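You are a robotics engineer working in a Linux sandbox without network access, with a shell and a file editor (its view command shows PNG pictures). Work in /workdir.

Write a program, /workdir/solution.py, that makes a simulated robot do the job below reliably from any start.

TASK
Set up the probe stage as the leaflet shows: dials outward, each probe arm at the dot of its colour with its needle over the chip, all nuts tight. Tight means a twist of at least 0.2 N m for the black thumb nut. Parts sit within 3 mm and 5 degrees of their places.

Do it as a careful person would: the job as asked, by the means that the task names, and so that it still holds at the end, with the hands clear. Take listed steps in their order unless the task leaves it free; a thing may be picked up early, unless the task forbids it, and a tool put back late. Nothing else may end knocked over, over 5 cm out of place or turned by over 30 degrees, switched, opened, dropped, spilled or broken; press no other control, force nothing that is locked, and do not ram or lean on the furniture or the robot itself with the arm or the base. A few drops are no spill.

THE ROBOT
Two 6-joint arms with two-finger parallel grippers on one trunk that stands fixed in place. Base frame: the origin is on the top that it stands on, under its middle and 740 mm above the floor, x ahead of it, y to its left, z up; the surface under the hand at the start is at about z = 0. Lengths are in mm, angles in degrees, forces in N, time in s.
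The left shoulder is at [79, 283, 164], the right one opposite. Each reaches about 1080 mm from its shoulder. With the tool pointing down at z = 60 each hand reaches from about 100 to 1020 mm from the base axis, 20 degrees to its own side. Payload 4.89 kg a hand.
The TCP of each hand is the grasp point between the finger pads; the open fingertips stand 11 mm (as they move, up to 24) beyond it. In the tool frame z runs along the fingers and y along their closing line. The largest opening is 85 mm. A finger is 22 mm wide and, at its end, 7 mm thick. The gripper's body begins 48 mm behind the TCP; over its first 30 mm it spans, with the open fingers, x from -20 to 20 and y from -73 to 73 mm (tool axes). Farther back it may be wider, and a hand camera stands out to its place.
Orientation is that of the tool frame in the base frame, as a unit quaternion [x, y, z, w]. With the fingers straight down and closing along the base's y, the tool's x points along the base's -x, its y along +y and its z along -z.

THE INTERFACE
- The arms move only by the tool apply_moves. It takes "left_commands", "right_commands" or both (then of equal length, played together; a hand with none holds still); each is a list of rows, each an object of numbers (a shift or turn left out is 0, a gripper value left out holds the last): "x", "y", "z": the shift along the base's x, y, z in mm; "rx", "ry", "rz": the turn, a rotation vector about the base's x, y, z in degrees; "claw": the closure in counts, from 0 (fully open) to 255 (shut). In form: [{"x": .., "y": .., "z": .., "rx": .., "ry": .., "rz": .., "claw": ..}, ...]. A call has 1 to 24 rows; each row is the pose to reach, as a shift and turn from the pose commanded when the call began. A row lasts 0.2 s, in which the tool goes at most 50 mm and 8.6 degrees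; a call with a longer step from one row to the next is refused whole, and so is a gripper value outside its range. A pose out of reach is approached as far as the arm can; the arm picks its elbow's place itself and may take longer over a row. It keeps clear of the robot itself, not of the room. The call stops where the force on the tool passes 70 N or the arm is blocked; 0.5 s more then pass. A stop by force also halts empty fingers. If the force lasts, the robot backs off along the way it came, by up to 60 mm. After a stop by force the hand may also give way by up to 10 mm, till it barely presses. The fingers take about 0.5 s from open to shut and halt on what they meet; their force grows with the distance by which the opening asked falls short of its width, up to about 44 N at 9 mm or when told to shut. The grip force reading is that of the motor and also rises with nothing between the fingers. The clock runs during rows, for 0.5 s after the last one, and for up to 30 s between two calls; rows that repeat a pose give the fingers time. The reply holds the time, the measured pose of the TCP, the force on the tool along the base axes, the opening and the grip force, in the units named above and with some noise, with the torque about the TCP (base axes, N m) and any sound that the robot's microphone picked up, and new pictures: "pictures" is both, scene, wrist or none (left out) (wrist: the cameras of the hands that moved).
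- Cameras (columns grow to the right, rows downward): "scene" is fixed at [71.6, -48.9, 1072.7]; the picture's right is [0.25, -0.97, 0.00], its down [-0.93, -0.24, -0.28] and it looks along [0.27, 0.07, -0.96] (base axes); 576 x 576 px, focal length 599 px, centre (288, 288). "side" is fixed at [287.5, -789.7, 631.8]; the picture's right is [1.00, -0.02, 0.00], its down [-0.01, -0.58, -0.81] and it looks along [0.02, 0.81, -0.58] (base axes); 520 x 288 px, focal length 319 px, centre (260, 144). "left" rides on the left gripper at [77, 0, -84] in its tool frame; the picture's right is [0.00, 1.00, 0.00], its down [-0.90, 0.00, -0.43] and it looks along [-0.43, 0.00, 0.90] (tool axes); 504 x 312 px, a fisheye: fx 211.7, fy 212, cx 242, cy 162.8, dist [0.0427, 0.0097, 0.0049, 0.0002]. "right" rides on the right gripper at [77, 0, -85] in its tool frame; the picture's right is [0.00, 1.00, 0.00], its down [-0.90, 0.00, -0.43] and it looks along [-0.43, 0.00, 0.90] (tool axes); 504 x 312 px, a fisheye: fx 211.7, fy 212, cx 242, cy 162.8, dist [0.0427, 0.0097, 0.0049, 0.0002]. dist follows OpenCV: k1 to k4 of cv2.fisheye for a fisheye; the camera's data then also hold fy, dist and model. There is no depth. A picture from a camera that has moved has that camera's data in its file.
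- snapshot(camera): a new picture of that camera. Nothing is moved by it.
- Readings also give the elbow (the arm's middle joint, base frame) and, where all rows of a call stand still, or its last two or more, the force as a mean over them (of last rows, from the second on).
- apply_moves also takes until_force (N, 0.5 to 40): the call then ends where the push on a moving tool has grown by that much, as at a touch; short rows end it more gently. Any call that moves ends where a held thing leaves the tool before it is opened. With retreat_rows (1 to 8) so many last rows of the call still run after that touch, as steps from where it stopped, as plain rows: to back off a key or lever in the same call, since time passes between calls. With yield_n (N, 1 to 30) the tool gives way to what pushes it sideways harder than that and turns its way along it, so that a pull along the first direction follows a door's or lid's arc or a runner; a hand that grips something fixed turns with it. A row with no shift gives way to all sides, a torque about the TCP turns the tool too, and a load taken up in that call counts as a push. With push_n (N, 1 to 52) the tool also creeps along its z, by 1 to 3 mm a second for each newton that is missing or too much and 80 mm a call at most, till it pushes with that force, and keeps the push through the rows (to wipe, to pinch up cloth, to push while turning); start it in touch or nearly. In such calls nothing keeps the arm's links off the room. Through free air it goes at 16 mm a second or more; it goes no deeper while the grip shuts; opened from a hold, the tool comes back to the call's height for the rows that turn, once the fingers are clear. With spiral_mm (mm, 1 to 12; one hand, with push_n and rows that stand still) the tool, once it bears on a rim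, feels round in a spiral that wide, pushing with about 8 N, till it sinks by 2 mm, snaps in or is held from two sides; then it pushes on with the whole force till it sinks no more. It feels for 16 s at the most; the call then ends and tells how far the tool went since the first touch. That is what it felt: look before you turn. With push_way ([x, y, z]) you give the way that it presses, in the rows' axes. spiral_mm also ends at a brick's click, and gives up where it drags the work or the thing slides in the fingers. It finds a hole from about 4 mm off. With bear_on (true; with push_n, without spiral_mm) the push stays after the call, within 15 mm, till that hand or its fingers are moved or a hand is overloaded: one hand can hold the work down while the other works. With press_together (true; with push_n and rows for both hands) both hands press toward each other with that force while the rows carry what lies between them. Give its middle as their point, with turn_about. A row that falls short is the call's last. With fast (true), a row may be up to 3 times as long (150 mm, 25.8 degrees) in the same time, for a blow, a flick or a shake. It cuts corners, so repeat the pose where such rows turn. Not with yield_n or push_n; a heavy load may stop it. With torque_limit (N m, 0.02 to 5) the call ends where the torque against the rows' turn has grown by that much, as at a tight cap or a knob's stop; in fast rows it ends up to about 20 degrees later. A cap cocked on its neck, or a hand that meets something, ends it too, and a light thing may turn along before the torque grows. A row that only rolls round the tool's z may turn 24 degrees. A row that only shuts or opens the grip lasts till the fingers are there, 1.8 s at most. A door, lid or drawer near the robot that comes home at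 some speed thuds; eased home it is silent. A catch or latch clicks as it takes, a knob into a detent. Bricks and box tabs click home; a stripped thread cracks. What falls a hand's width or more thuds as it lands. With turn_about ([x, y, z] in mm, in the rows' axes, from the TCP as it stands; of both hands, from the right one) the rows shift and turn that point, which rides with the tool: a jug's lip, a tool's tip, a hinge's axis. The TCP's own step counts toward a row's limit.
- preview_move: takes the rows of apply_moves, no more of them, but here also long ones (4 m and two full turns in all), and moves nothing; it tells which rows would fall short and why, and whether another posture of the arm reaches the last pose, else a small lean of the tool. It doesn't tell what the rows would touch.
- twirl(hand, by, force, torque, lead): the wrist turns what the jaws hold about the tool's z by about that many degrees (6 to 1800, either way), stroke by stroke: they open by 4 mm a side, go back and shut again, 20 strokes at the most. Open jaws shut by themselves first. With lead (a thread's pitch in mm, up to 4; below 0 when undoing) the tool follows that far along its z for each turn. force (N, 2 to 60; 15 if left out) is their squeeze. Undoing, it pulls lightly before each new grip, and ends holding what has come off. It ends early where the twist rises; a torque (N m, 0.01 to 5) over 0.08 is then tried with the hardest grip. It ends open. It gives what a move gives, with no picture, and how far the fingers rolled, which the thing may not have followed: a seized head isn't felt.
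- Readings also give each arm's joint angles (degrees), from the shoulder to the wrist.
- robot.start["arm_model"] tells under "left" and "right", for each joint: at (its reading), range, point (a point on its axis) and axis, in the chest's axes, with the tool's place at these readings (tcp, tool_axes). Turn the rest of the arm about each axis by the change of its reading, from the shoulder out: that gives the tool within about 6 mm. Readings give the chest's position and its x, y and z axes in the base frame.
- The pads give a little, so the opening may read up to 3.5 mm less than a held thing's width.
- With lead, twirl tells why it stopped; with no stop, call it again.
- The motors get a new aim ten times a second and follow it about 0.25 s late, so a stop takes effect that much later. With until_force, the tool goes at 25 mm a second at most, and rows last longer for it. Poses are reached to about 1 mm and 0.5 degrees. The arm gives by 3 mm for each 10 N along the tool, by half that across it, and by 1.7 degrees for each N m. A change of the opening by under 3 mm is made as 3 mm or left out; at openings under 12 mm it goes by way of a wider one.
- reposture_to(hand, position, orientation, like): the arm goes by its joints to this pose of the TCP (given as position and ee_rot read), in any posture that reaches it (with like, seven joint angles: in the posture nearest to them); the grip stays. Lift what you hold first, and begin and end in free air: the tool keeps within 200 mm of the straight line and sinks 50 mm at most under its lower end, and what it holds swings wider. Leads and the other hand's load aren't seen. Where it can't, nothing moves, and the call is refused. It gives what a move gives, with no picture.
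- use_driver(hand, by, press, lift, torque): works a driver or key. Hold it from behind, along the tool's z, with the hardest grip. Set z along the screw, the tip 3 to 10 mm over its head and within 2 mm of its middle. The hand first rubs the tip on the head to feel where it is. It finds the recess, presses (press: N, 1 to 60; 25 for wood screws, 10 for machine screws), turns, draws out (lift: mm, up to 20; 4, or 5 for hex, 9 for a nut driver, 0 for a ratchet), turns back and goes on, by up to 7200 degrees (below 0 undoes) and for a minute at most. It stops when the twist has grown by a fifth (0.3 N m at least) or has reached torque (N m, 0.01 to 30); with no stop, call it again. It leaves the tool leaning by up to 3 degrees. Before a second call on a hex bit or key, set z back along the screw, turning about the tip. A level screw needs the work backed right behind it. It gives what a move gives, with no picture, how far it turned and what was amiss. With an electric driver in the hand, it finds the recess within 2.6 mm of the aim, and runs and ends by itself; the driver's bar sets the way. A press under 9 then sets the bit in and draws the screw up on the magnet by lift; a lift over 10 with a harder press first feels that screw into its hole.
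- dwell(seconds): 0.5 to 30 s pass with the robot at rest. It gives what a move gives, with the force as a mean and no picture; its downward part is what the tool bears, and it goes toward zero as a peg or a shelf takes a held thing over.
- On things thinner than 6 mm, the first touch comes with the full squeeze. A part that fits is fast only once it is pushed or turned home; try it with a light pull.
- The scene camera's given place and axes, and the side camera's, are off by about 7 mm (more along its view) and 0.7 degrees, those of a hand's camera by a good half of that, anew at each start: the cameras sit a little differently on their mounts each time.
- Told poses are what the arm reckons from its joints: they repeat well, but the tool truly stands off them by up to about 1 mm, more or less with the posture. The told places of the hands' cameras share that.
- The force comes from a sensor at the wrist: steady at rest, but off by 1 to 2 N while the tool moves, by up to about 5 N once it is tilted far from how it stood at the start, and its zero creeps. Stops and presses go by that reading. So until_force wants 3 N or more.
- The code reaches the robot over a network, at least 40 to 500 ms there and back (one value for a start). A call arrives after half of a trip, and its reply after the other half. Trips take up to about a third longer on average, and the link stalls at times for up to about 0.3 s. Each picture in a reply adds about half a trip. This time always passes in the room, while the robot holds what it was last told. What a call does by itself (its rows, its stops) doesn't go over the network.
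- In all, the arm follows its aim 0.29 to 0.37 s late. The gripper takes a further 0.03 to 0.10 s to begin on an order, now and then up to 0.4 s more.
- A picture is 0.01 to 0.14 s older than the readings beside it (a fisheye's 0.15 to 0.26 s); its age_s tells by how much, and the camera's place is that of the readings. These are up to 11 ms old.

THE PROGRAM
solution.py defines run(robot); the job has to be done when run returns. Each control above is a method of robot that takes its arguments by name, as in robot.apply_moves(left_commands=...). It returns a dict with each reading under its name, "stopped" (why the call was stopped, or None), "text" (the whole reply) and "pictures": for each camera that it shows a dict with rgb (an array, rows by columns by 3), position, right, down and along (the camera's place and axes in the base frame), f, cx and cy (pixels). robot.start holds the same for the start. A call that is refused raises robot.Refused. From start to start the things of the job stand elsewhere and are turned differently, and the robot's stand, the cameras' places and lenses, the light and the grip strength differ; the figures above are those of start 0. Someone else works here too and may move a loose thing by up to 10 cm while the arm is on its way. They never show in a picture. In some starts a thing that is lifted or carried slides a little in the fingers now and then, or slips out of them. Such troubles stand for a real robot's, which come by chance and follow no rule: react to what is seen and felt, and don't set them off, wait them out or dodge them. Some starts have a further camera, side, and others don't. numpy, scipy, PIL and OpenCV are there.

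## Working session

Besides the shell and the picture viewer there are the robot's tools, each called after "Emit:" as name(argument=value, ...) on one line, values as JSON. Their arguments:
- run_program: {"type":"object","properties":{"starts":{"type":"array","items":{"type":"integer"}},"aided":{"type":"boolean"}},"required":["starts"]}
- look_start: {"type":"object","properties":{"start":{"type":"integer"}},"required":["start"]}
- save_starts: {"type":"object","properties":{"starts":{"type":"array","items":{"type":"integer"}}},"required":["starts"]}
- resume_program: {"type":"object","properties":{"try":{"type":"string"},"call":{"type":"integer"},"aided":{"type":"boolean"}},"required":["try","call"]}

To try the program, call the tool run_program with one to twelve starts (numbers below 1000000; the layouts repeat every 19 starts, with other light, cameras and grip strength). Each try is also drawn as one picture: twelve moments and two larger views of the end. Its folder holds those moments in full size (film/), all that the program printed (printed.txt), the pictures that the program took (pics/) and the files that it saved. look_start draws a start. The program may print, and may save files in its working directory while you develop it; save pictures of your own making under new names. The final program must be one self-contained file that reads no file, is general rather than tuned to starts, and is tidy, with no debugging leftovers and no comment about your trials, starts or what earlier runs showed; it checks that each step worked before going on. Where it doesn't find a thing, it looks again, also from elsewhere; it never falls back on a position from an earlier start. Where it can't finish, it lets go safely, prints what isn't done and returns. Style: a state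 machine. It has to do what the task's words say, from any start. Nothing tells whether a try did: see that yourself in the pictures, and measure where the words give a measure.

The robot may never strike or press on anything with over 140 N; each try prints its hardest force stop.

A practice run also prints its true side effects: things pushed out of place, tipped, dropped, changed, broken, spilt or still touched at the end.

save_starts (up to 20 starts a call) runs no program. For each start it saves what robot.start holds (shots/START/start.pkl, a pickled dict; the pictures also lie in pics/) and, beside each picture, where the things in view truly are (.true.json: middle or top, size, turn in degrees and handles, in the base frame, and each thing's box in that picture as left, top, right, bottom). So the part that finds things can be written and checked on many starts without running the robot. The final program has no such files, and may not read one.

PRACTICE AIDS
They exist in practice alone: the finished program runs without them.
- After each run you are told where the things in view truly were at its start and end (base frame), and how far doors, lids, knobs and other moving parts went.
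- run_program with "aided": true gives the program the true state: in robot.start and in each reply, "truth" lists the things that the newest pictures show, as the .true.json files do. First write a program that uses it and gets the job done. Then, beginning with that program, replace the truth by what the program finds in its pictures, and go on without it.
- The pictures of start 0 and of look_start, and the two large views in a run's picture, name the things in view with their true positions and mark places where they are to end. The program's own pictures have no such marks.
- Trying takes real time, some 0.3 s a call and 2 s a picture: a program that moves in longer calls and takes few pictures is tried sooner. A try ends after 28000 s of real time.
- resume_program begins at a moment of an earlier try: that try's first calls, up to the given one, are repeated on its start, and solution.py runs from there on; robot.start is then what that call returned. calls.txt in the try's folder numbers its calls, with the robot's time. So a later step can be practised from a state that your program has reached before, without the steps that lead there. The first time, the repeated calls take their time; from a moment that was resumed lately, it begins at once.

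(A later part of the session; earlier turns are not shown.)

View /workdir/v/a.png

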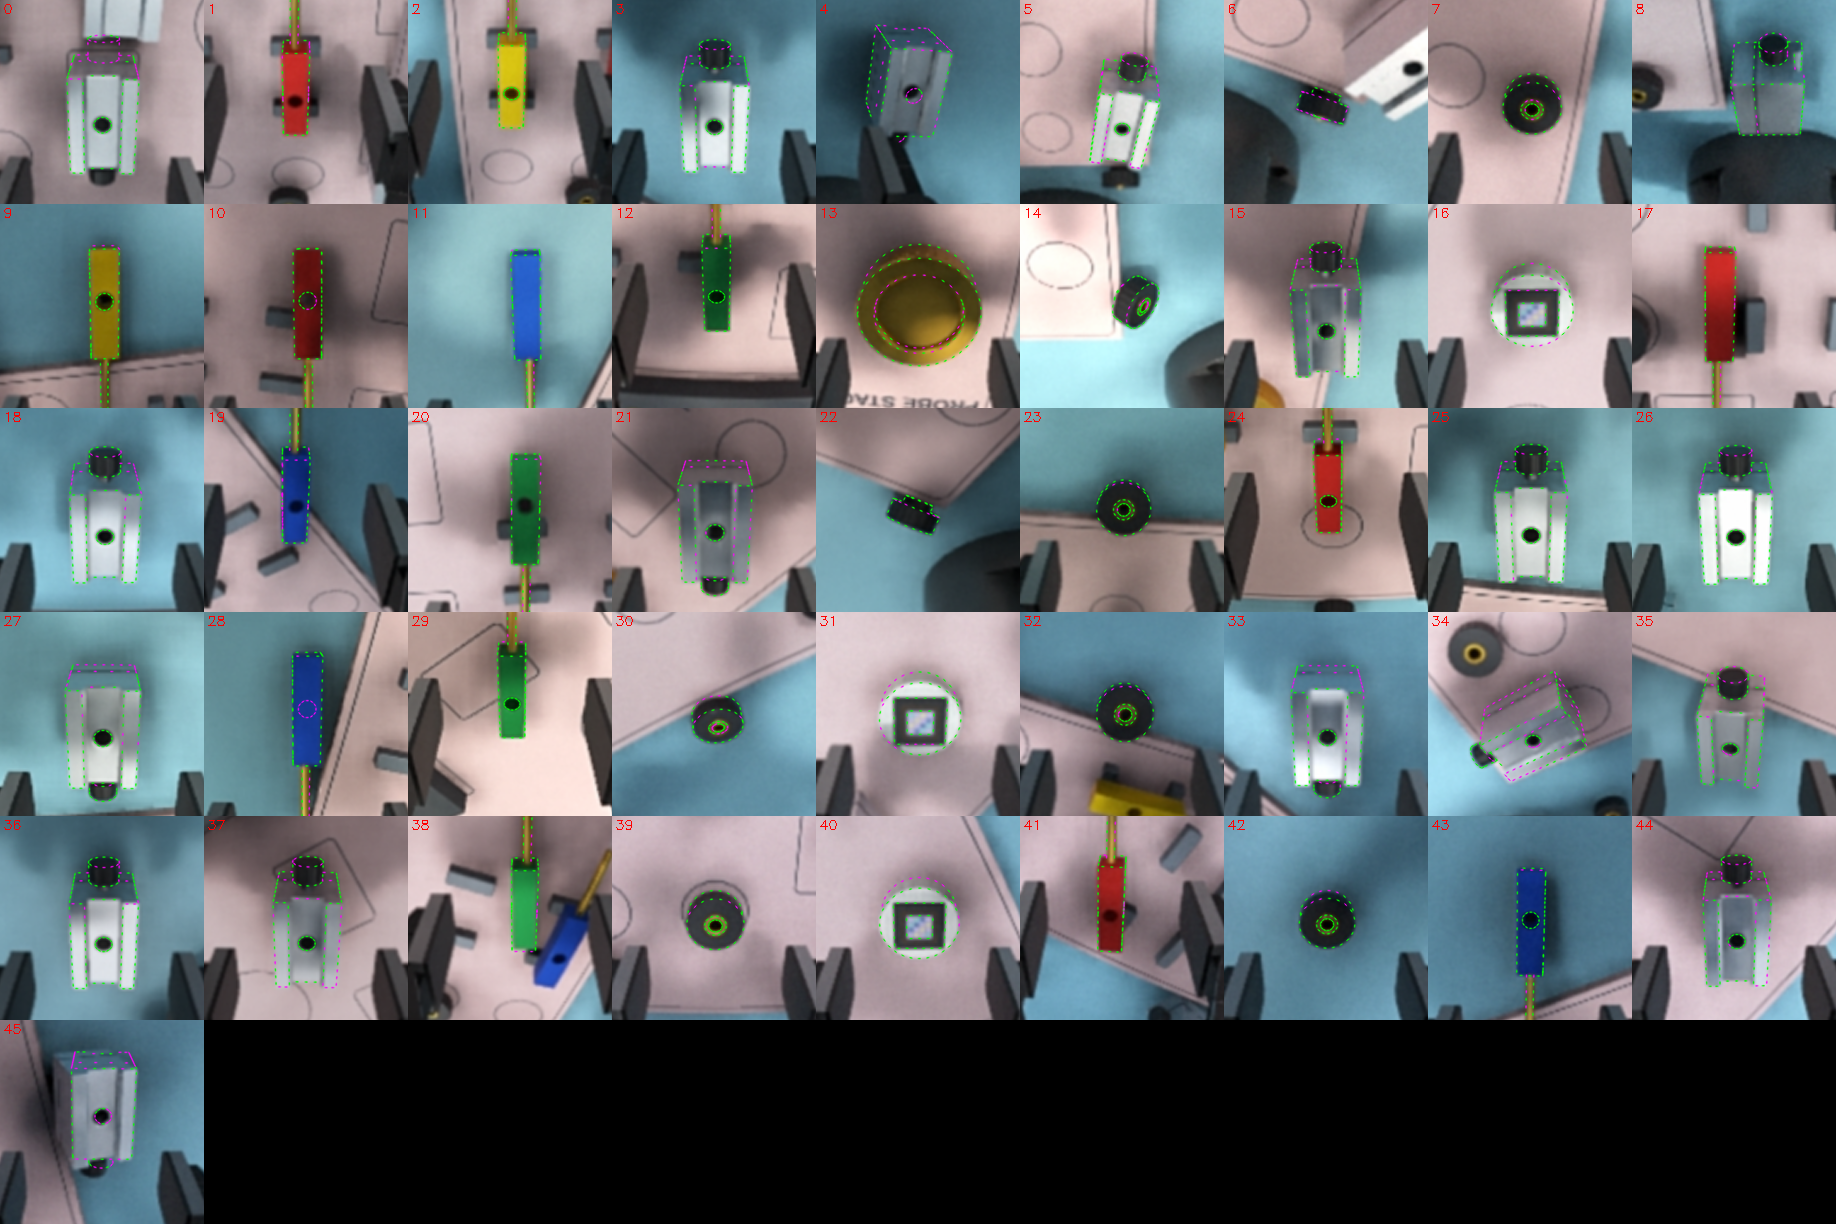

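```bash
cd /workdir; ls; ls dev dev/src runs; wc -l dev/src/*.py dev/*.py
```

```text
dev
pics
runs
shots
solution.py
start0
v
dev:
cal0.py
cam0.py
collect.py
corr1.npy
corr1b.npy
data.py
e1.py
e2.py
e3.py
e4.py
e5.py
geo.py
layouts.py
mock.py
mont.py
src
t1.py
t10.py
t11.py
t12.py
t2.py
t3.py
t4.py
t5.py
t6.py
t7.py
t8.py
t9.py
xlib.py

dev/src:
00_head.py
10_geometry.py
20_body.py
30_model.py
35_kit.py
40_picture.py
44_stage.py
46_search.py
50_motion.py

runs:
002_start0
003_start1
004_start1
005_start1
006_start1
007_start6
007_start7
007_start8
008_start0
008_start10
008_start12
008_start18
008_start2
008_start3
008_start5
008_start9
    11 dev/src/00_head.py
   199 dev/src/10_geometry.py
   115 dev/src/20_body.py
   101 dev/src/30_model.py
   119 dev/src/35_kit.py
   145 dev/src/40_picture.py
    60 dev/src/44_stage.py
   230 dev/src/46_search.py
   257 dev/src/50_motion.py
    25 dev/cal0.py
    22 dev/cam0.py
    86 dev/collect.py
    22 dev/data.py
    25 dev/e1.py
    34 dev/e2.py
    27 dev/e3.py
    32 dev/e4.py
    30 dev/e5.py
    17 dev/geo.py
    13 dev/layouts.py
    28 dev/mock.py
    15 dev/mont.py
    19 dev/t1.py
    32 dev/t10.py
    33 dev/t11.py
    17 dev/t12.py
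    13 dev/t2.py
    20 dev/t3.py
    10 dev/t4.py
    52 dev/t5.py
    12 dev/t6.py
    33 dev/t7.py
    15 dev/t8.py
    19 dev/t9.py
    53 dev/xlib.py
  1941 total
```

```bash
cd /workdir; cat dev/src/00_head.py dev/src/10_geometry.py dev/src/20_body.py
```

```text
"""Sets up the probe stage: chuck, chip carrier, positioners, probe arms and thumb nuts."""

import functools
import itertools
import math

import cv2
import numpy as np
from scipy import ndimage
from scipy.spatial.transform import Rotation

# --------------------------------------------------------------------------------------
# Geometry: poses are 4 x 4 matrices, lengths are in mm and angles in degrees
# --------------------------------------------------------------------------------------

X, Y, Z = np.eye(3)


def unit(v):
    v = np.asarray(v, float)
    return v / (np.linalg.norm(v, axis=-1, keepdims=True) + 1e-12)


def turn(axis, degrees):
    """Rotation matrix about an axis."""
    return cv2.Rodrigues(unit(axis) * math.radians(degrees))[0]


def turn_by(vector):
    """Rotation matrix of a rotation vector."""
    return cv2.Rodrigues(np.radians(np.asarray(vector, float)))[0]


def turn_vector(R):
    return Rotation.from_matrix(R).as_rotvec(degrees=True)


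def angle(a, b):
    return math.degrees(math.acos(np.clip(unit(a) @ unit(b), -1, 1)))


def wrap(degrees, period=360):
    return (degrees + period / 2) % period - period / 2


def heading(v):
    return math.degrees(math.atan2(v[1], v[0]))


def pose(position=(0, 0, 0), R=None):
    T = np.eye(4)
    T[:3, 3] = position
    if R is not None:
        T[:3, :3] = R
    return T


def inverse(T):
    return pose(-T[:3, :3].T @ T[:3, 3], T[:3, :3].T)


def apply(T, points):
    return np.asarray(points, float) @ T[:3, :3].T + T[:3, 3]


def shifted(T, shift):
    """The pose moved along the axes of the frame that it is given in."""
    return pose(T[:3, 3] + shift, T[:3, :3])


def nudged(T, step):
    """The pose moved by a shift and a rotation vector in its own axes."""
    return T @ pose(step[:3], turn_by(step[3:]))


def difference(A, B):
    """The shift and rotation vector, in the axes of A, that lead from A to B."""
    D = inverse(A) @ B
    return np.r_[D[:3, 3], turn_vector(D[:3, :3])]


def between(A, B, share):
    vector = turn_vector(B[:3, :3] @ A[:3, :3].T)
    return pose(A[:3, 3] + share * (B[:3, 3] - A[:3, 3]), turn_by(share * vector) @ A[:3, :3])


def frame_along(z, y_hint=Y):
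    """Axes with the given z, and with y as near to the hint as can be."""
    z = unit(z)
    x = np.cross(y_hint, z)
    x = unit(x if np.linalg.norm(x) > 1e-6 else np.cross(z, [0.6, 0.0, 0.8]))
    return np.column_stack([x, np.cross(z, x), z])


class Solids:
    """A set of boxes and cylinders; a cylinder stands along the z axis of its frame."""

    def __init__(self, frames=(), halves=(), rounds=()):
        self.frames = np.array(frames, float).reshape(-1, 4, 4)
        self.halves = np.array(halves, float).reshape(-1, 3)
        self.rounds = np.array(rounds, bool)

    def __add__(self, other):
        return Solids(np.concatenate([self.frames, other.frames]),
                      np.concatenate([self.halves, other.halves]),
                      np.concatenate([self.rounds, other.rounds]))

    def at(self, T):
        return Solids(T @ self.frames, self.halves, self.rounds)

    def grown(self, margin):
        return Solids(self.frames, self.halves + margin, self.rounds)

    def near(self, point, radius):
        keep = self.distances(np.array([point], float))[:, 0] < radius
        return Solids(self.frames[keep], self.halves[keep], self.rounds[keep])

    def local(self, points):
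        return (points[None] - self.frames[:, None, :3, 3]) @ self.frames[:, :3, :3]

    def distances(self, points):
        local = self.local(points)
        q = np.abs(local) - self.halves[:, None]
        r = self.rounds
        q[r, :, 0] = np.hypot(local[r, :, 0], local[r, :, 1]) - self.halves[r, :1]
        q[r, :, 1] = -1e3
        return np.linalg.norm(np.maximum(q, 0), axis=2) + np.minimum(q.max(axis=2), 0)

    def distance(self, points):
        """Signed distance of each point from the nearest solid."""
        points = np.asarray(points, float).reshape(-1, 3)
        return self.distances(points).min(axis=0, initial=1e3)

    def depths(self, eye, rays):
        """How far each ray runs from the eye before it meets a solid."""
        start, way = self.local(eye[None]), rays @ self.frames[:, :3, :3] + 1e-9
        near, far = (-self.halves[:, None] - start) / way, (self.halves[:, None] - start) / way
        enter, leave = np.minimum(near, far), np.maximum(near, far)
        r = self.rounds
        a = (way[r, :, :2] ** 2).sum(axis=2)
        b = (way[r, :, :2] * start[r, :, :2]).sum(axis=2)
        c = (start[r, :, :2] ** 2).sum(axis=2) - self.halves[r, :1] ** 2
        root = np.sqrt(np.maximum(b * b - a * c, 0))
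        enter[r, :, :2], leave[r, :, :2] = ((-b - root) / a)[..., None], ((-b + root) / a)[..., None]
        enter = np.maximum(enter.max(axis=2), 0)
        return np.where(enter < leave.min(axis=2), enter, np.inf).min(axis=0, initial=np.inf)

    def hide(self, points, eye):
        """Tells for each point whether a solid stands between it and the eye."""
        return self.depths(eye, unit(points - eye)) < np.linalg.norm(points - eye, axis=1)

    def surface(self, spacing):
        """Points all over the surfaces, edges included."""
        clouds = []
        for T, half, is_round in zip(self.frames, self.halves, self.rounds):
            ticks = [np.linspace(-1, 1, int(2 * h / spacing) + 2) for h in half]
            grid = np.stack(np.meshgrid(*ticks), axis=-1).reshape(-1, 3)
            grid = grid[np.abs(grid).max(axis=1) == 1]
            if is_round:
                grid[:, :2] = unit(grid[:, :2]) * np.abs(grid[:, :2]).max(axis=1, keepdims=True)
            clouds.append(apply(T, grid * half))
        return np.concatenate(clouds)

    def facets(self, area):
        """Points that each stand for so much of the surfaces, and their normals."""
        points, normals = [], []
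        for T, half, is_round in zip(self.frames, self.halves, self.rounds):
            for axis, side in itertools.product(range(3), (1, -1)):
                size = 4 * half.prod() / half[axis] * (np.pi / 4 if is_round else 1)
                p = np.insert(2 * spread(int(size / area + 0.5), 2) - 1, axis, side, axis=1)
                n = np.tile(side * np.eye(3)[axis], (len(p), 1))
                if is_round:
                    p[:, :2] = unit(p[:, :2]) * np.abs(p[:, :2]).max(axis=1, keepdims=True)
                    n = n if axis == 2 else p * [1, 1, 0]
                points.append(apply(T, p * half))
                normals.append(n @ T[:3, :3].T)
        return np.concatenate(points), np.concatenate(normals)


def spread(count, dimensions):
    """Evenly spread points in the unit cube."""
    return (0.5 + np.arange(count)[:, None] * [0.8191725, 0.6710436, 0.5497005][:dimensions]) % 1


def sphere_depths(spheres, eye, rays):
    """How far each ray runs from the eye before it meets one of the spheres (x, y, z, radius)."""
    centres = spheres[:, :3] - eye
    along = rays @ centres.T
    chord = along ** 2 - (centres ** 2).sum(axis=1) + spheres[:, 3] ** 2
    return np.where((chord > 0) & (along > 0), along - np.sqrt(np.abs(chord)), np.inf).min(axis=1)


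def box(low, high):
    low, high = np.array(low, float), np.array(high, float)
    return Solids([pose((low + high) / 2)], [np.abs(high - low) / 2], [False])


def cylinder(a, b, radius):
    a, b = np.array(a, float), np.array(b, float)
    return Solids([pose((a + b) / 2, frame_along(b - a))],
                  [[radius, radius, np.linalg.norm(b - a) / 2]], [True])


def bar(a, b, width, thickness):
    """A box from a to b whose width lies along x."""
    a, b = np.array(a, float), np.array(b, float)
    return Solids([pose((a + b) / 2, frame_along(b - a, X))],
                  [[thickness / 2, width / 2, np.linalg.norm(b - a) / 2]], [False])


# --------------------------------------------------------------------------------------
# The robot's own body
# --------------------------------------------------------------------------------------

HANDS = ("left", "right")
OTHER = {"left": "right", "right": "left"}
SIDE = {"left": 1.0, "right": -1.0}
FULL_OPENING = 85.2
LENS = np.array([77.0, 0.0, -84.5])
FINGERS_DOWN = np.diag([-1.0, 1.0, -1.0])

MAST = (cylinder((-3, 0, 0), (-3, 0, 50), 50) + cylinder((-3, 0, 50), (-3, 0, 82), 36)
        + box((-122, -29, 78), (73, 29, 97)) + cylinder((0, 0, 95), (-210, 0, 1000), 22))


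def tool_pose(position, yaw=0.0, pitch=0.0):
    """Fingers down; at yaw 0 the camera looks ahead, and a positive pitch raises its gaze."""
    return pose(position, turn(Z, yaw) @ turn(Y, -pitch) @ FINGERS_DOWN)


def finger_link(opening):
    """The inner link of a finger as (y, z) in the tool frame."""
    y = (opening - FULL_OPENING) / 2 + 37.0
    return y, math.sqrt(57.5 ** 2 - y ** 2)


def fingertip(opening):
    """How far the fingertips stand beyond the TCP."""
    return finger_link(opening)[1] - 33.3


def pads(opening):
    tip, inner = fingertip(opening), opening / 2
    return (box((-11, inner, tip - 37.5), (11, inner + 7.5, tip))
            + box((-11, -inner, tip - 37.5), (11, -inner - 7.5, tip)))


def linkage(opening):
    """All of the gripper but its pads and camera, in the tool frame."""
    y, z = finger_link(opening)
    swing = math.atan2(37, 44) - math.atan2(y, z)
    crank = (30.6 + 31.7 * math.cos(swing - 0.12), -83.5 + 31.7 * math.sin(swing - 0.12))
    solids = cylinder((0, 0, -142), (0, 0, -86), 38) + box((-29, -40, -90), (29, 40, -66))
    for s in (1, -1):
        inner, outer = (0, s * (13.2 + y), z - 77.5), (0, s * (31.2 + y), z - 84.0)
        solids += bar((0, s * 13.2, -77.5), inner, 39, 12)
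        solids += bar((0, s * crank[0], crank[1]), outer, 27, 12)
        solids += bar(outer, (0, s * (opening / 2 + 5), z - 56), 16, 7)
        for joint, half in ((inner, 19.5), (outer, 13.5), ((0, s * crank[0], crank[1]), 13.5)):
            solids += cylinder(joint - half * X, joint + half * X, 6.5)
    return solids


CAMERA_CASE = box((56, -23, -122), (104, 23, -76)) + box((30, -10, -140), (80, 10, -105))


@functools.lru_cache(maxsize=None)
def hand_points(opening):
    """Points on the pads, and on the rest of the hand, in the tool frame."""
    return pads(opening).surface(3.0), (linkage(opening) + CAMERA_CASE).surface(9.0)


class Linkage:
    """Kinematics of one arm with its elbow up, from the arm model that the robot tells."""

    def __init__(self, hand, model, chest):
        points, tcp = np.array(model["point"], float), np.array(model["tcp"], float)
        across = unit(model["axis"][1])
        self.side = SIDE[hand]
        self.base = points[0] + chest
        self.offsets = (points[[1, 3, 5]] - points[0]) @ across
        self.upper = np.linalg.norm(np.cross(points[3] - points[1], across))
        self.lower = np.linalg.norm(points[4] - points[3])
        self.wrist = abs((points[6] - points[5]) @ unit(model["axis"][5]))
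        self.hand = np.linalg.norm(np.cross(tcp - points[5], unit(model["axis"][5])))
        self.ranges = np.array(model["range"], float)[[0, 1, 3, 4, 5, 6]]

    def solve(self, T):
        """Joint angles and the chain of joint centres for a tool pose, or None."""
        tool = T[:3, 2]
        centre = T[:3, 3] - self.hand * tool
        reach = math.hypot(*(centre - self.base)[:2])
        if reach < abs(self.offsets[2]) + 5:
            return None
        facing = heading(centre - self.base) - math.degrees(math.asin(self.offsets[2] / reach))
        ahead, across = turn(Z, facing)[:, :2].T
        axis = unit(np.cross(tool, across))
        forearm_end = centre - self.wrist * axis + (self.offsets[1] - self.offsets[2]) * across
        out, up = (forearm_end - self.base) @ ahead, (forearm_end - self.base)[2]
        bend = (out ** 2 + up ** 2 - self.upper ** 2 - self.lower ** 2) / (2 * self.upper * self.lower)
        if abs(bend) > 1:
            return None
        bend = math.acos(bend)
        lean = math.atan2(out, up) - math.atan2(self.lower * math.sin(bend),
                                                self.upper + self.lower * math.cos(bend))
        elbow = self.base + self.upper * (math.sin(lean) * ahead + math.cos(lean) * Z)
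        joints = np.array([
            -self.side * wrap(facing), math.degrees(lean), math.degrees(bend),
            math.degrees(lean + bend + math.atan2(axis[2], axis @ ahead)),
            angle(tool, -self.side * across),
            self.side * math.degrees(math.atan2(T[:3, 1] @ -axis, T[:3, 0] @ -axis))])
        inward = np.sign(self.offsets[0]) * across
        shoulder, wrist_top = self.base + self.offsets[0] * across, centre - self.wrist * axis
        links = [(self.base - 164 * Z, self.base - 150 * Z, 77), (self.base - 150 * Z, self.base + 12 * Z, 63),
                 (self.base, shoulder + 15 * inward, 63), (shoulder, elbow + self.offsets[0] * across, 54),
                 (elbow + self.offsets[0] * across + 15 * inward, elbow, 62),
                 (elbow + self.offsets[1] * across, forearm_end, 44),
                 (forearm_end - 15 * inward, wrist_top, 44), (wrist_top - 15 * axis, centre, 44),
                 (centre - 18 * tool, centre + 95 * tool, 42)]
        return joints, links

    def within_range(self, joints, margin=3.0):
        return bool(np.all(joints > self.ranges[:, 0] + margin) and np.all(joints < self.ranges[:, 1] - margin))
```

```bash
cd /workdir; cat dev/src/30_model.py dev/src/35_kit.py
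```

```text
# --------------------------------------------------------------------------------------
# Shape models: solids with their colours, and edges
# --------------------------------------------------------------------------------------

RED, BLUE, YELLOW, GREEN, BLACK, PALE = range(6)
COLOUR_NAMES = {RED: "red", BLUE: "blue", YELLOW: "yellow", GREEN: "green"}


def line(a, b, darker=(0, 0, 0), piece=4.0):
    """Edge pieces as rows of point, half tangent and the way to the darker side, if known."""
    a, b = np.array(a, float), np.array(b, float)
    n = max(1, round(np.linalg.norm(b - a) / piece))
    points = a + (np.arange(n)[:, None] + 0.5) / n * (b - a)
    return np.hstack([points, np.tile((b - a) / (2 * n), (n, 1)), np.tile(darker, (n, 1))])


def loop(corners, dark=0, piece=4.0):
    """A polygon's edges; dark is 1 where it is darker inside and -1 where it is brighter."""
    corners = np.array(corners, float)
    return np.vstack([line(a, b, dark * unit(corners.mean(axis=0) - (a + b) / 2), piece)
                      for a, b in zip(corners, np.roll(corners, -1, axis=0))])


def rectangle(x0, x1, y0, y1, z):
    return [(x0, y0, z), (x1, y0, z), (x1, y1, z), (x0, y1, z)]


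def circle(centre, radius, count, axis=Z):
    turns = np.arange(count) * 2 * np.pi / count
    return centre + radius * np.column_stack([np.cos(turns), np.sin(turns)]) @ frame_along(axis)[:, :2].T


def ring(centre, radius, dark=0, axis=Z):
    count = int(np.clip(radius * 1.6, 12, 40))
    out = circle(np.zeros(3), 1.0, count, axis)
    return np.hstack([centre + radius * out, np.cross(axis, out) * np.pi * radius / count, -dark * out])


def moved_edges(edges, T):
    return np.hstack([apply(T, edges[:, :3]), edges[:, 3:6] @ T[:3, :3].T, edges[:, 6:] @ T[:3, :3].T])


class Model:
    """A rigid thing: its solids, its sharp edges and its round sides (a, b, radius, dark)."""

    def __init__(self, solids, edges, barrels=()):
        self.solids, self.edges, self.barrels = solids, np.vstack(edges), barrels
        self.core = solids.grown(-0.12)

    def outline(self, eye):
        """The edge pieces that an eye in the model's frame sees."""
        edges = [self.edges]
        for a, b, radius, dark in self.barrels:
            a, b = np.array(a, float), np.array(b, float)
            side = unit(np.cross(b - a, eye - a))
            edges += [line(a + s * radius * side, b + s * radius * side, -dark * s * side) for s in (1, -1)]
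        edges = np.vstack(edges)
        return np.split(edges[~self.core.hide(edges[:, :3], eye)], 3, axis=1)


class Kind(Model):
    """A kind of loose part: its coloured pieces, the ways it can rest and the ways to grip it.

    A piece is (solids, colour, weight of that colour as evidence). Resting ways are given by the
    part's axis that points up, the upright one first.
    """

    SIGHTS = unit(np.column_stack([np.cos(np.arange(160) * 2.39996), np.sin(np.arange(160) * 2.39996),
                                   np.tan(np.arcsin(np.linspace(-0.994, 0.994, 160)))]))
    SAMPLES = 72

    def __init__(self, name, pieces, edges, barrels, centre, ups, is_round):
        super().__init__(sum((solids for solids, _, _ in pieces), Solids()), edges, barrels)
        self.name, self.pieces, self.is_round = name, pieces, is_round
        self.centre, self.ups = np.array(centre, float), np.array(ups, float)
        self.colour = pieces[0][1]
        self.cloud = self.solids.surface(4.0)
        corners = self.solids.surface(9.0)
        self.feet = corners[self.solids.distance(corners + 0.5 * unit(corners - self.centre)) > 0]
        self.radius = np.linalg.norm(self.cloud - self.centre, axis=1).max()

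    def skin(self):
        """For each line of sight: evenly weighted points, their normals and colours, and the whole weight."""
        points, normals, colours = [], [], []
        for solids, colour, weight in self.pieces:
            p, n = solids.facets(4.0 / weight)
            bare = self.solids.distance(p + 0.05 * n) > 0
            points += list(p[bare])
            normals += list(n[bare])
            colours += [colour] * bare.sum()
        points, normals, picks, weights = np.array(points), np.array(normals), [], []
        for sight in self.SIGHTS:
            seen = ~self.solids.hide(points + 0.1 * normals, self.centre + 300 * sight)
            shares = np.cumsum(np.maximum(normals @ sight, 0) * seen)
            picks.append(np.searchsorted(shares, (np.arange(self.SAMPLES) + 0.5) / self.SAMPLES * shares[-1]))
            weights.append(shares[-1])
        return ((points - self.centre).astype(np.float32)[picks], normals.astype(np.float32)[picks],
                np.array(colours)[picks], np.array(weights) / max(weights))


# --------------------------------------------------------------------------------------
# The kit. A part's frame lies at the foot of its bore, with x pointing outward
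# --------------------------------------------------------------------------------------

BOARD_TOP, PLATE_TOP, STUD_TOP = 8.0, 26.0, 80.0
STATIONS = (58.0, 122.0, -122.0, -58.0)
STUD_RADIUS, DOT_RADIUS = 82.0, 122.0


def station_frame(direction, height=0.0):
    return pose(R=turn(Z, direction)) @ pose((STUD_RADIUS, 0, height))


def stage_model():
    """The base plate, in a frame on the table under its centre pin."""
    z = PLATE_TOP
    solids = box((-94.5, -129.5, 0), (94.5, 129.5, z)) + cylinder((0, 0, z), (0, 0, z + 8), 5)
    edges = [loop(rectangle(-94.1, 94.1, -129, 129, z), 0, 8), ring((0, 0, z + 8), 4.2),
             loop(rectangle(-89.3, -76.7, -25, 25, z), -1)]
    barrels = []
    for direction in STATIONS:
        T = station_frame(direction)
        fittings = cylinder((0, 0, z), (0, 0, STUD_TOP - 1), 3)
        marks = [ring((DOT_RADIUS - STUD_RADIUS, 0, z), 7, -1), ring((0, 0, STUD_TOP), 2)]
        for end in (1, -1):
            outer, inner, short, top = 26.3 * end, 23.6 * end, 16.3 * end, z + 7
            fittings += box((outer, -18.3, z), (inner, 18.3, top))
            marks += [line((outer, -18.3, top), (outer, 18.3, top), end * X),
                      line((inner, -15.6, top), (inner, 15.6, top))]
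            for side in (1, -1):
                fittings += box((outer, 18.3 * side, z), (short, 15.6 * side, top))
                marks.append(line((outer, 18.3 * side, top), (short, 18.3 * side, top), side * Y, 5))
        solids += fittings.at(T)
        edges.append(moved_edges(np.vstack(marks), T))
        barrels.append((apply(T, (0, 0, 64)), apply(T, (0, 0, 76)), 3, 0))
    return Model(solids, edges, barrels)


def board_solids():
    """The kit board with the rests for the probe arms, in the stage's frame."""
    solids = box((-108, -380, -10), (212, 380, BOARD_TOP))
    for x, y in itertools.product((-23, -76), (-256, -220, 220, 256)):
        solids += box((x - 12, y - 4, 0), (x + 12, y + 4, 16))
    return solids


def disc(radius, z0, z1):
    return cylinder((0, 0, z0), (0, 0, z1), radius)


def upright_edges(x0, x1, half_width, height):
    return [line((x, y, 0), (x, y, height)) for x in (x0, x1) for y in (-half_width, half_width)]


def chuck_kind():
    wall = Solids()
    for direction in range(0, 360, 20):
        wall += box((19.3, -4.4, 12), (26.4, 4.4, 16)).at(pose(R=turn(Z, direction)))
    edges = [ring((0, 0, 0), 26.8), ring((0, 0, 16), 26.5), ring((0, 0, 16), 19.3), ring((0, 0, 12), 19.2),
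             ring((0, 0, -0.1), 5.5, 1)]
    pieces = [(disc(26.8, 0, 12) + wall, YELLOW, 0.5), (disc(5.5, -0.1, 1), BLACK, 1)]
    return Kind("chuck", pieces, edges, [((0, 0, 0), (0, 0, 16), 26.8, 0)], (0, 0, 8), [Z, -Z, X], True)


def carrier_kind():
    edges = [ring((0, 0, 0), 18), ring((0, 0, 13), 18), loop(rectangle(-11.5, 11.5, -11.5, 11.5, 14.2), 1),
             loop(rectangle(-5.8, 5.8, -5.8, 5.8, 15), -1)]
    pieces = [(disc(18, 0, 13), PALE, 1), (box((-11.5, -11.5, 13), (11.5, 11.5, 14.2)), BLACK, 2),
              (box((-5.8, -5.8, 14), (5.8, 5.8, 15)), PALE, 0.3)]
    return Kind("chip carrier", pieces, edges, [((0, 0, 0), (0, 0, 13), 18, 0)], (0, 0, 7), [Z, -Z, X], True)


def positioner_kind():
    dial = (26.3, 0, 20), (34.8, 0, 20)
    body = box((-22, -14, 0), (22, 14, 30))
    edges = [loop(rectangle(-22, 22, -14, 14, 0)), loop(rectangle(-22.1, 22.1, -14.1, 14.1, 10.4), 0, 8),
             ring((0, 0, 30.1), 3.7, 1), ring((0, 0, -0.1), 3.7, 1), ring(dial[0], 6.5, 1, X),
             ring(dial[1], 6.5, 1, X)] + upright_edges(-22, 22, 14, 34)
    for side in (1, -1):
        body += box((-22, 7.8 * side, 30), (22, 14 * side, 34))
        edges += [loop(rectangle(-22, 22, 7.8 * side, 14 * side, 34)), line((22 * side, -6.5, 30), (22 * side, 6.5, 30))]
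    pieces = [(body, PALE, 1), (cylinder(*dial, 6.5), BLACK, 3), (disc(3.7, -0.1, 30.1), BLACK, 5)]
    return Kind("positioner", pieces, edges, [(*dial, 6.5, 1)], (0, 0, 17), [Z, Y, -Y, X, -Z], False)


def arm_kind(colour):
    rod = (-26, 0, 7), (-62.5, 0, 7)
    edges = [loop(rectangle(-26, 22, -6, 6, z)) for z in (0, 12)] + upright_edges(-26, 22, 6, 12)
    edges += [ring((0, 0, z), 3.65, 1) for z in (-0.1, 12.1)] + [line((-62.5, -1, 7), (-62.5, 1, 7))]
    pieces = [(box((-26, -6, 0), (22, 6, 12)), colour, 1), (cylinder(*rod, 1.75), YELLOW, 2),
              (disc(3.65, -0.1, 12.1), BLACK, 4), (cylinder(rod[1], (-76, 0, -1), 0.5), PALE, 0.01)]
    return Kind(f"{COLOUR_NAMES[colour]} probe arm", pieces, edges, [(*rod, 1.75, 0)], (-2, 0, 6),
                [Z, Y, -Y, -X, -Z], False)


def nut_kind():
    edges = [ring((0, 0, 4), 12.8, 1), ring((0, 0, 13.5), 12.8), ring((0, 0, 0), 7.5), ring((0, 0, 14), 4.8, -1),
             ring((0, 0, 14.1), 3, 1)]
    pieces = [(disc(12.8, 4, 13.5) + disc(7.5, 0, 4), BLACK, 2), (disc(4.8, 13, 14), YELLOW, 6),
              (disc(3, 13.5, 14.1), BLACK, 1)]
    barrels = [((0, 0, 4), (0, 0, 13.5), 12.8, 1), ((0, 0, 0), (0, 0, 4), 7.5, 1)]
    return Kind("thumb nut", pieces, edges, barrels, (0, 0, 8.5), [Z, -Z, X], True)


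CHUCK, CARRIER, POSITIONER, NUT = chuck_kind(), carrier_kind(), positioner_kind(), nut_kind()
PROBE_ARMS = {colour: arm_kind(colour) for colour in COLOUR_NAMES}
STAGE = stage_model()
PLATE = box((-94.5, -129.5, 0), (94.5, 129.5, PLATE_TOP))
BOARD = board_solids()
TABLE = box((-400, -1200, -100), (1200, 1200, 0))
BACK_WALL = box((705, -1200, 0), (900, 1200, 900))


def leaflet_space(y0, y1):
    """The wedge that the leaflet takes up, leaning back behind the board."""
    slope = pose((489, 0, 0), turn(Y, 35))
    return box((0, y0, -20), (250, y1, 335)).at(slope)
```

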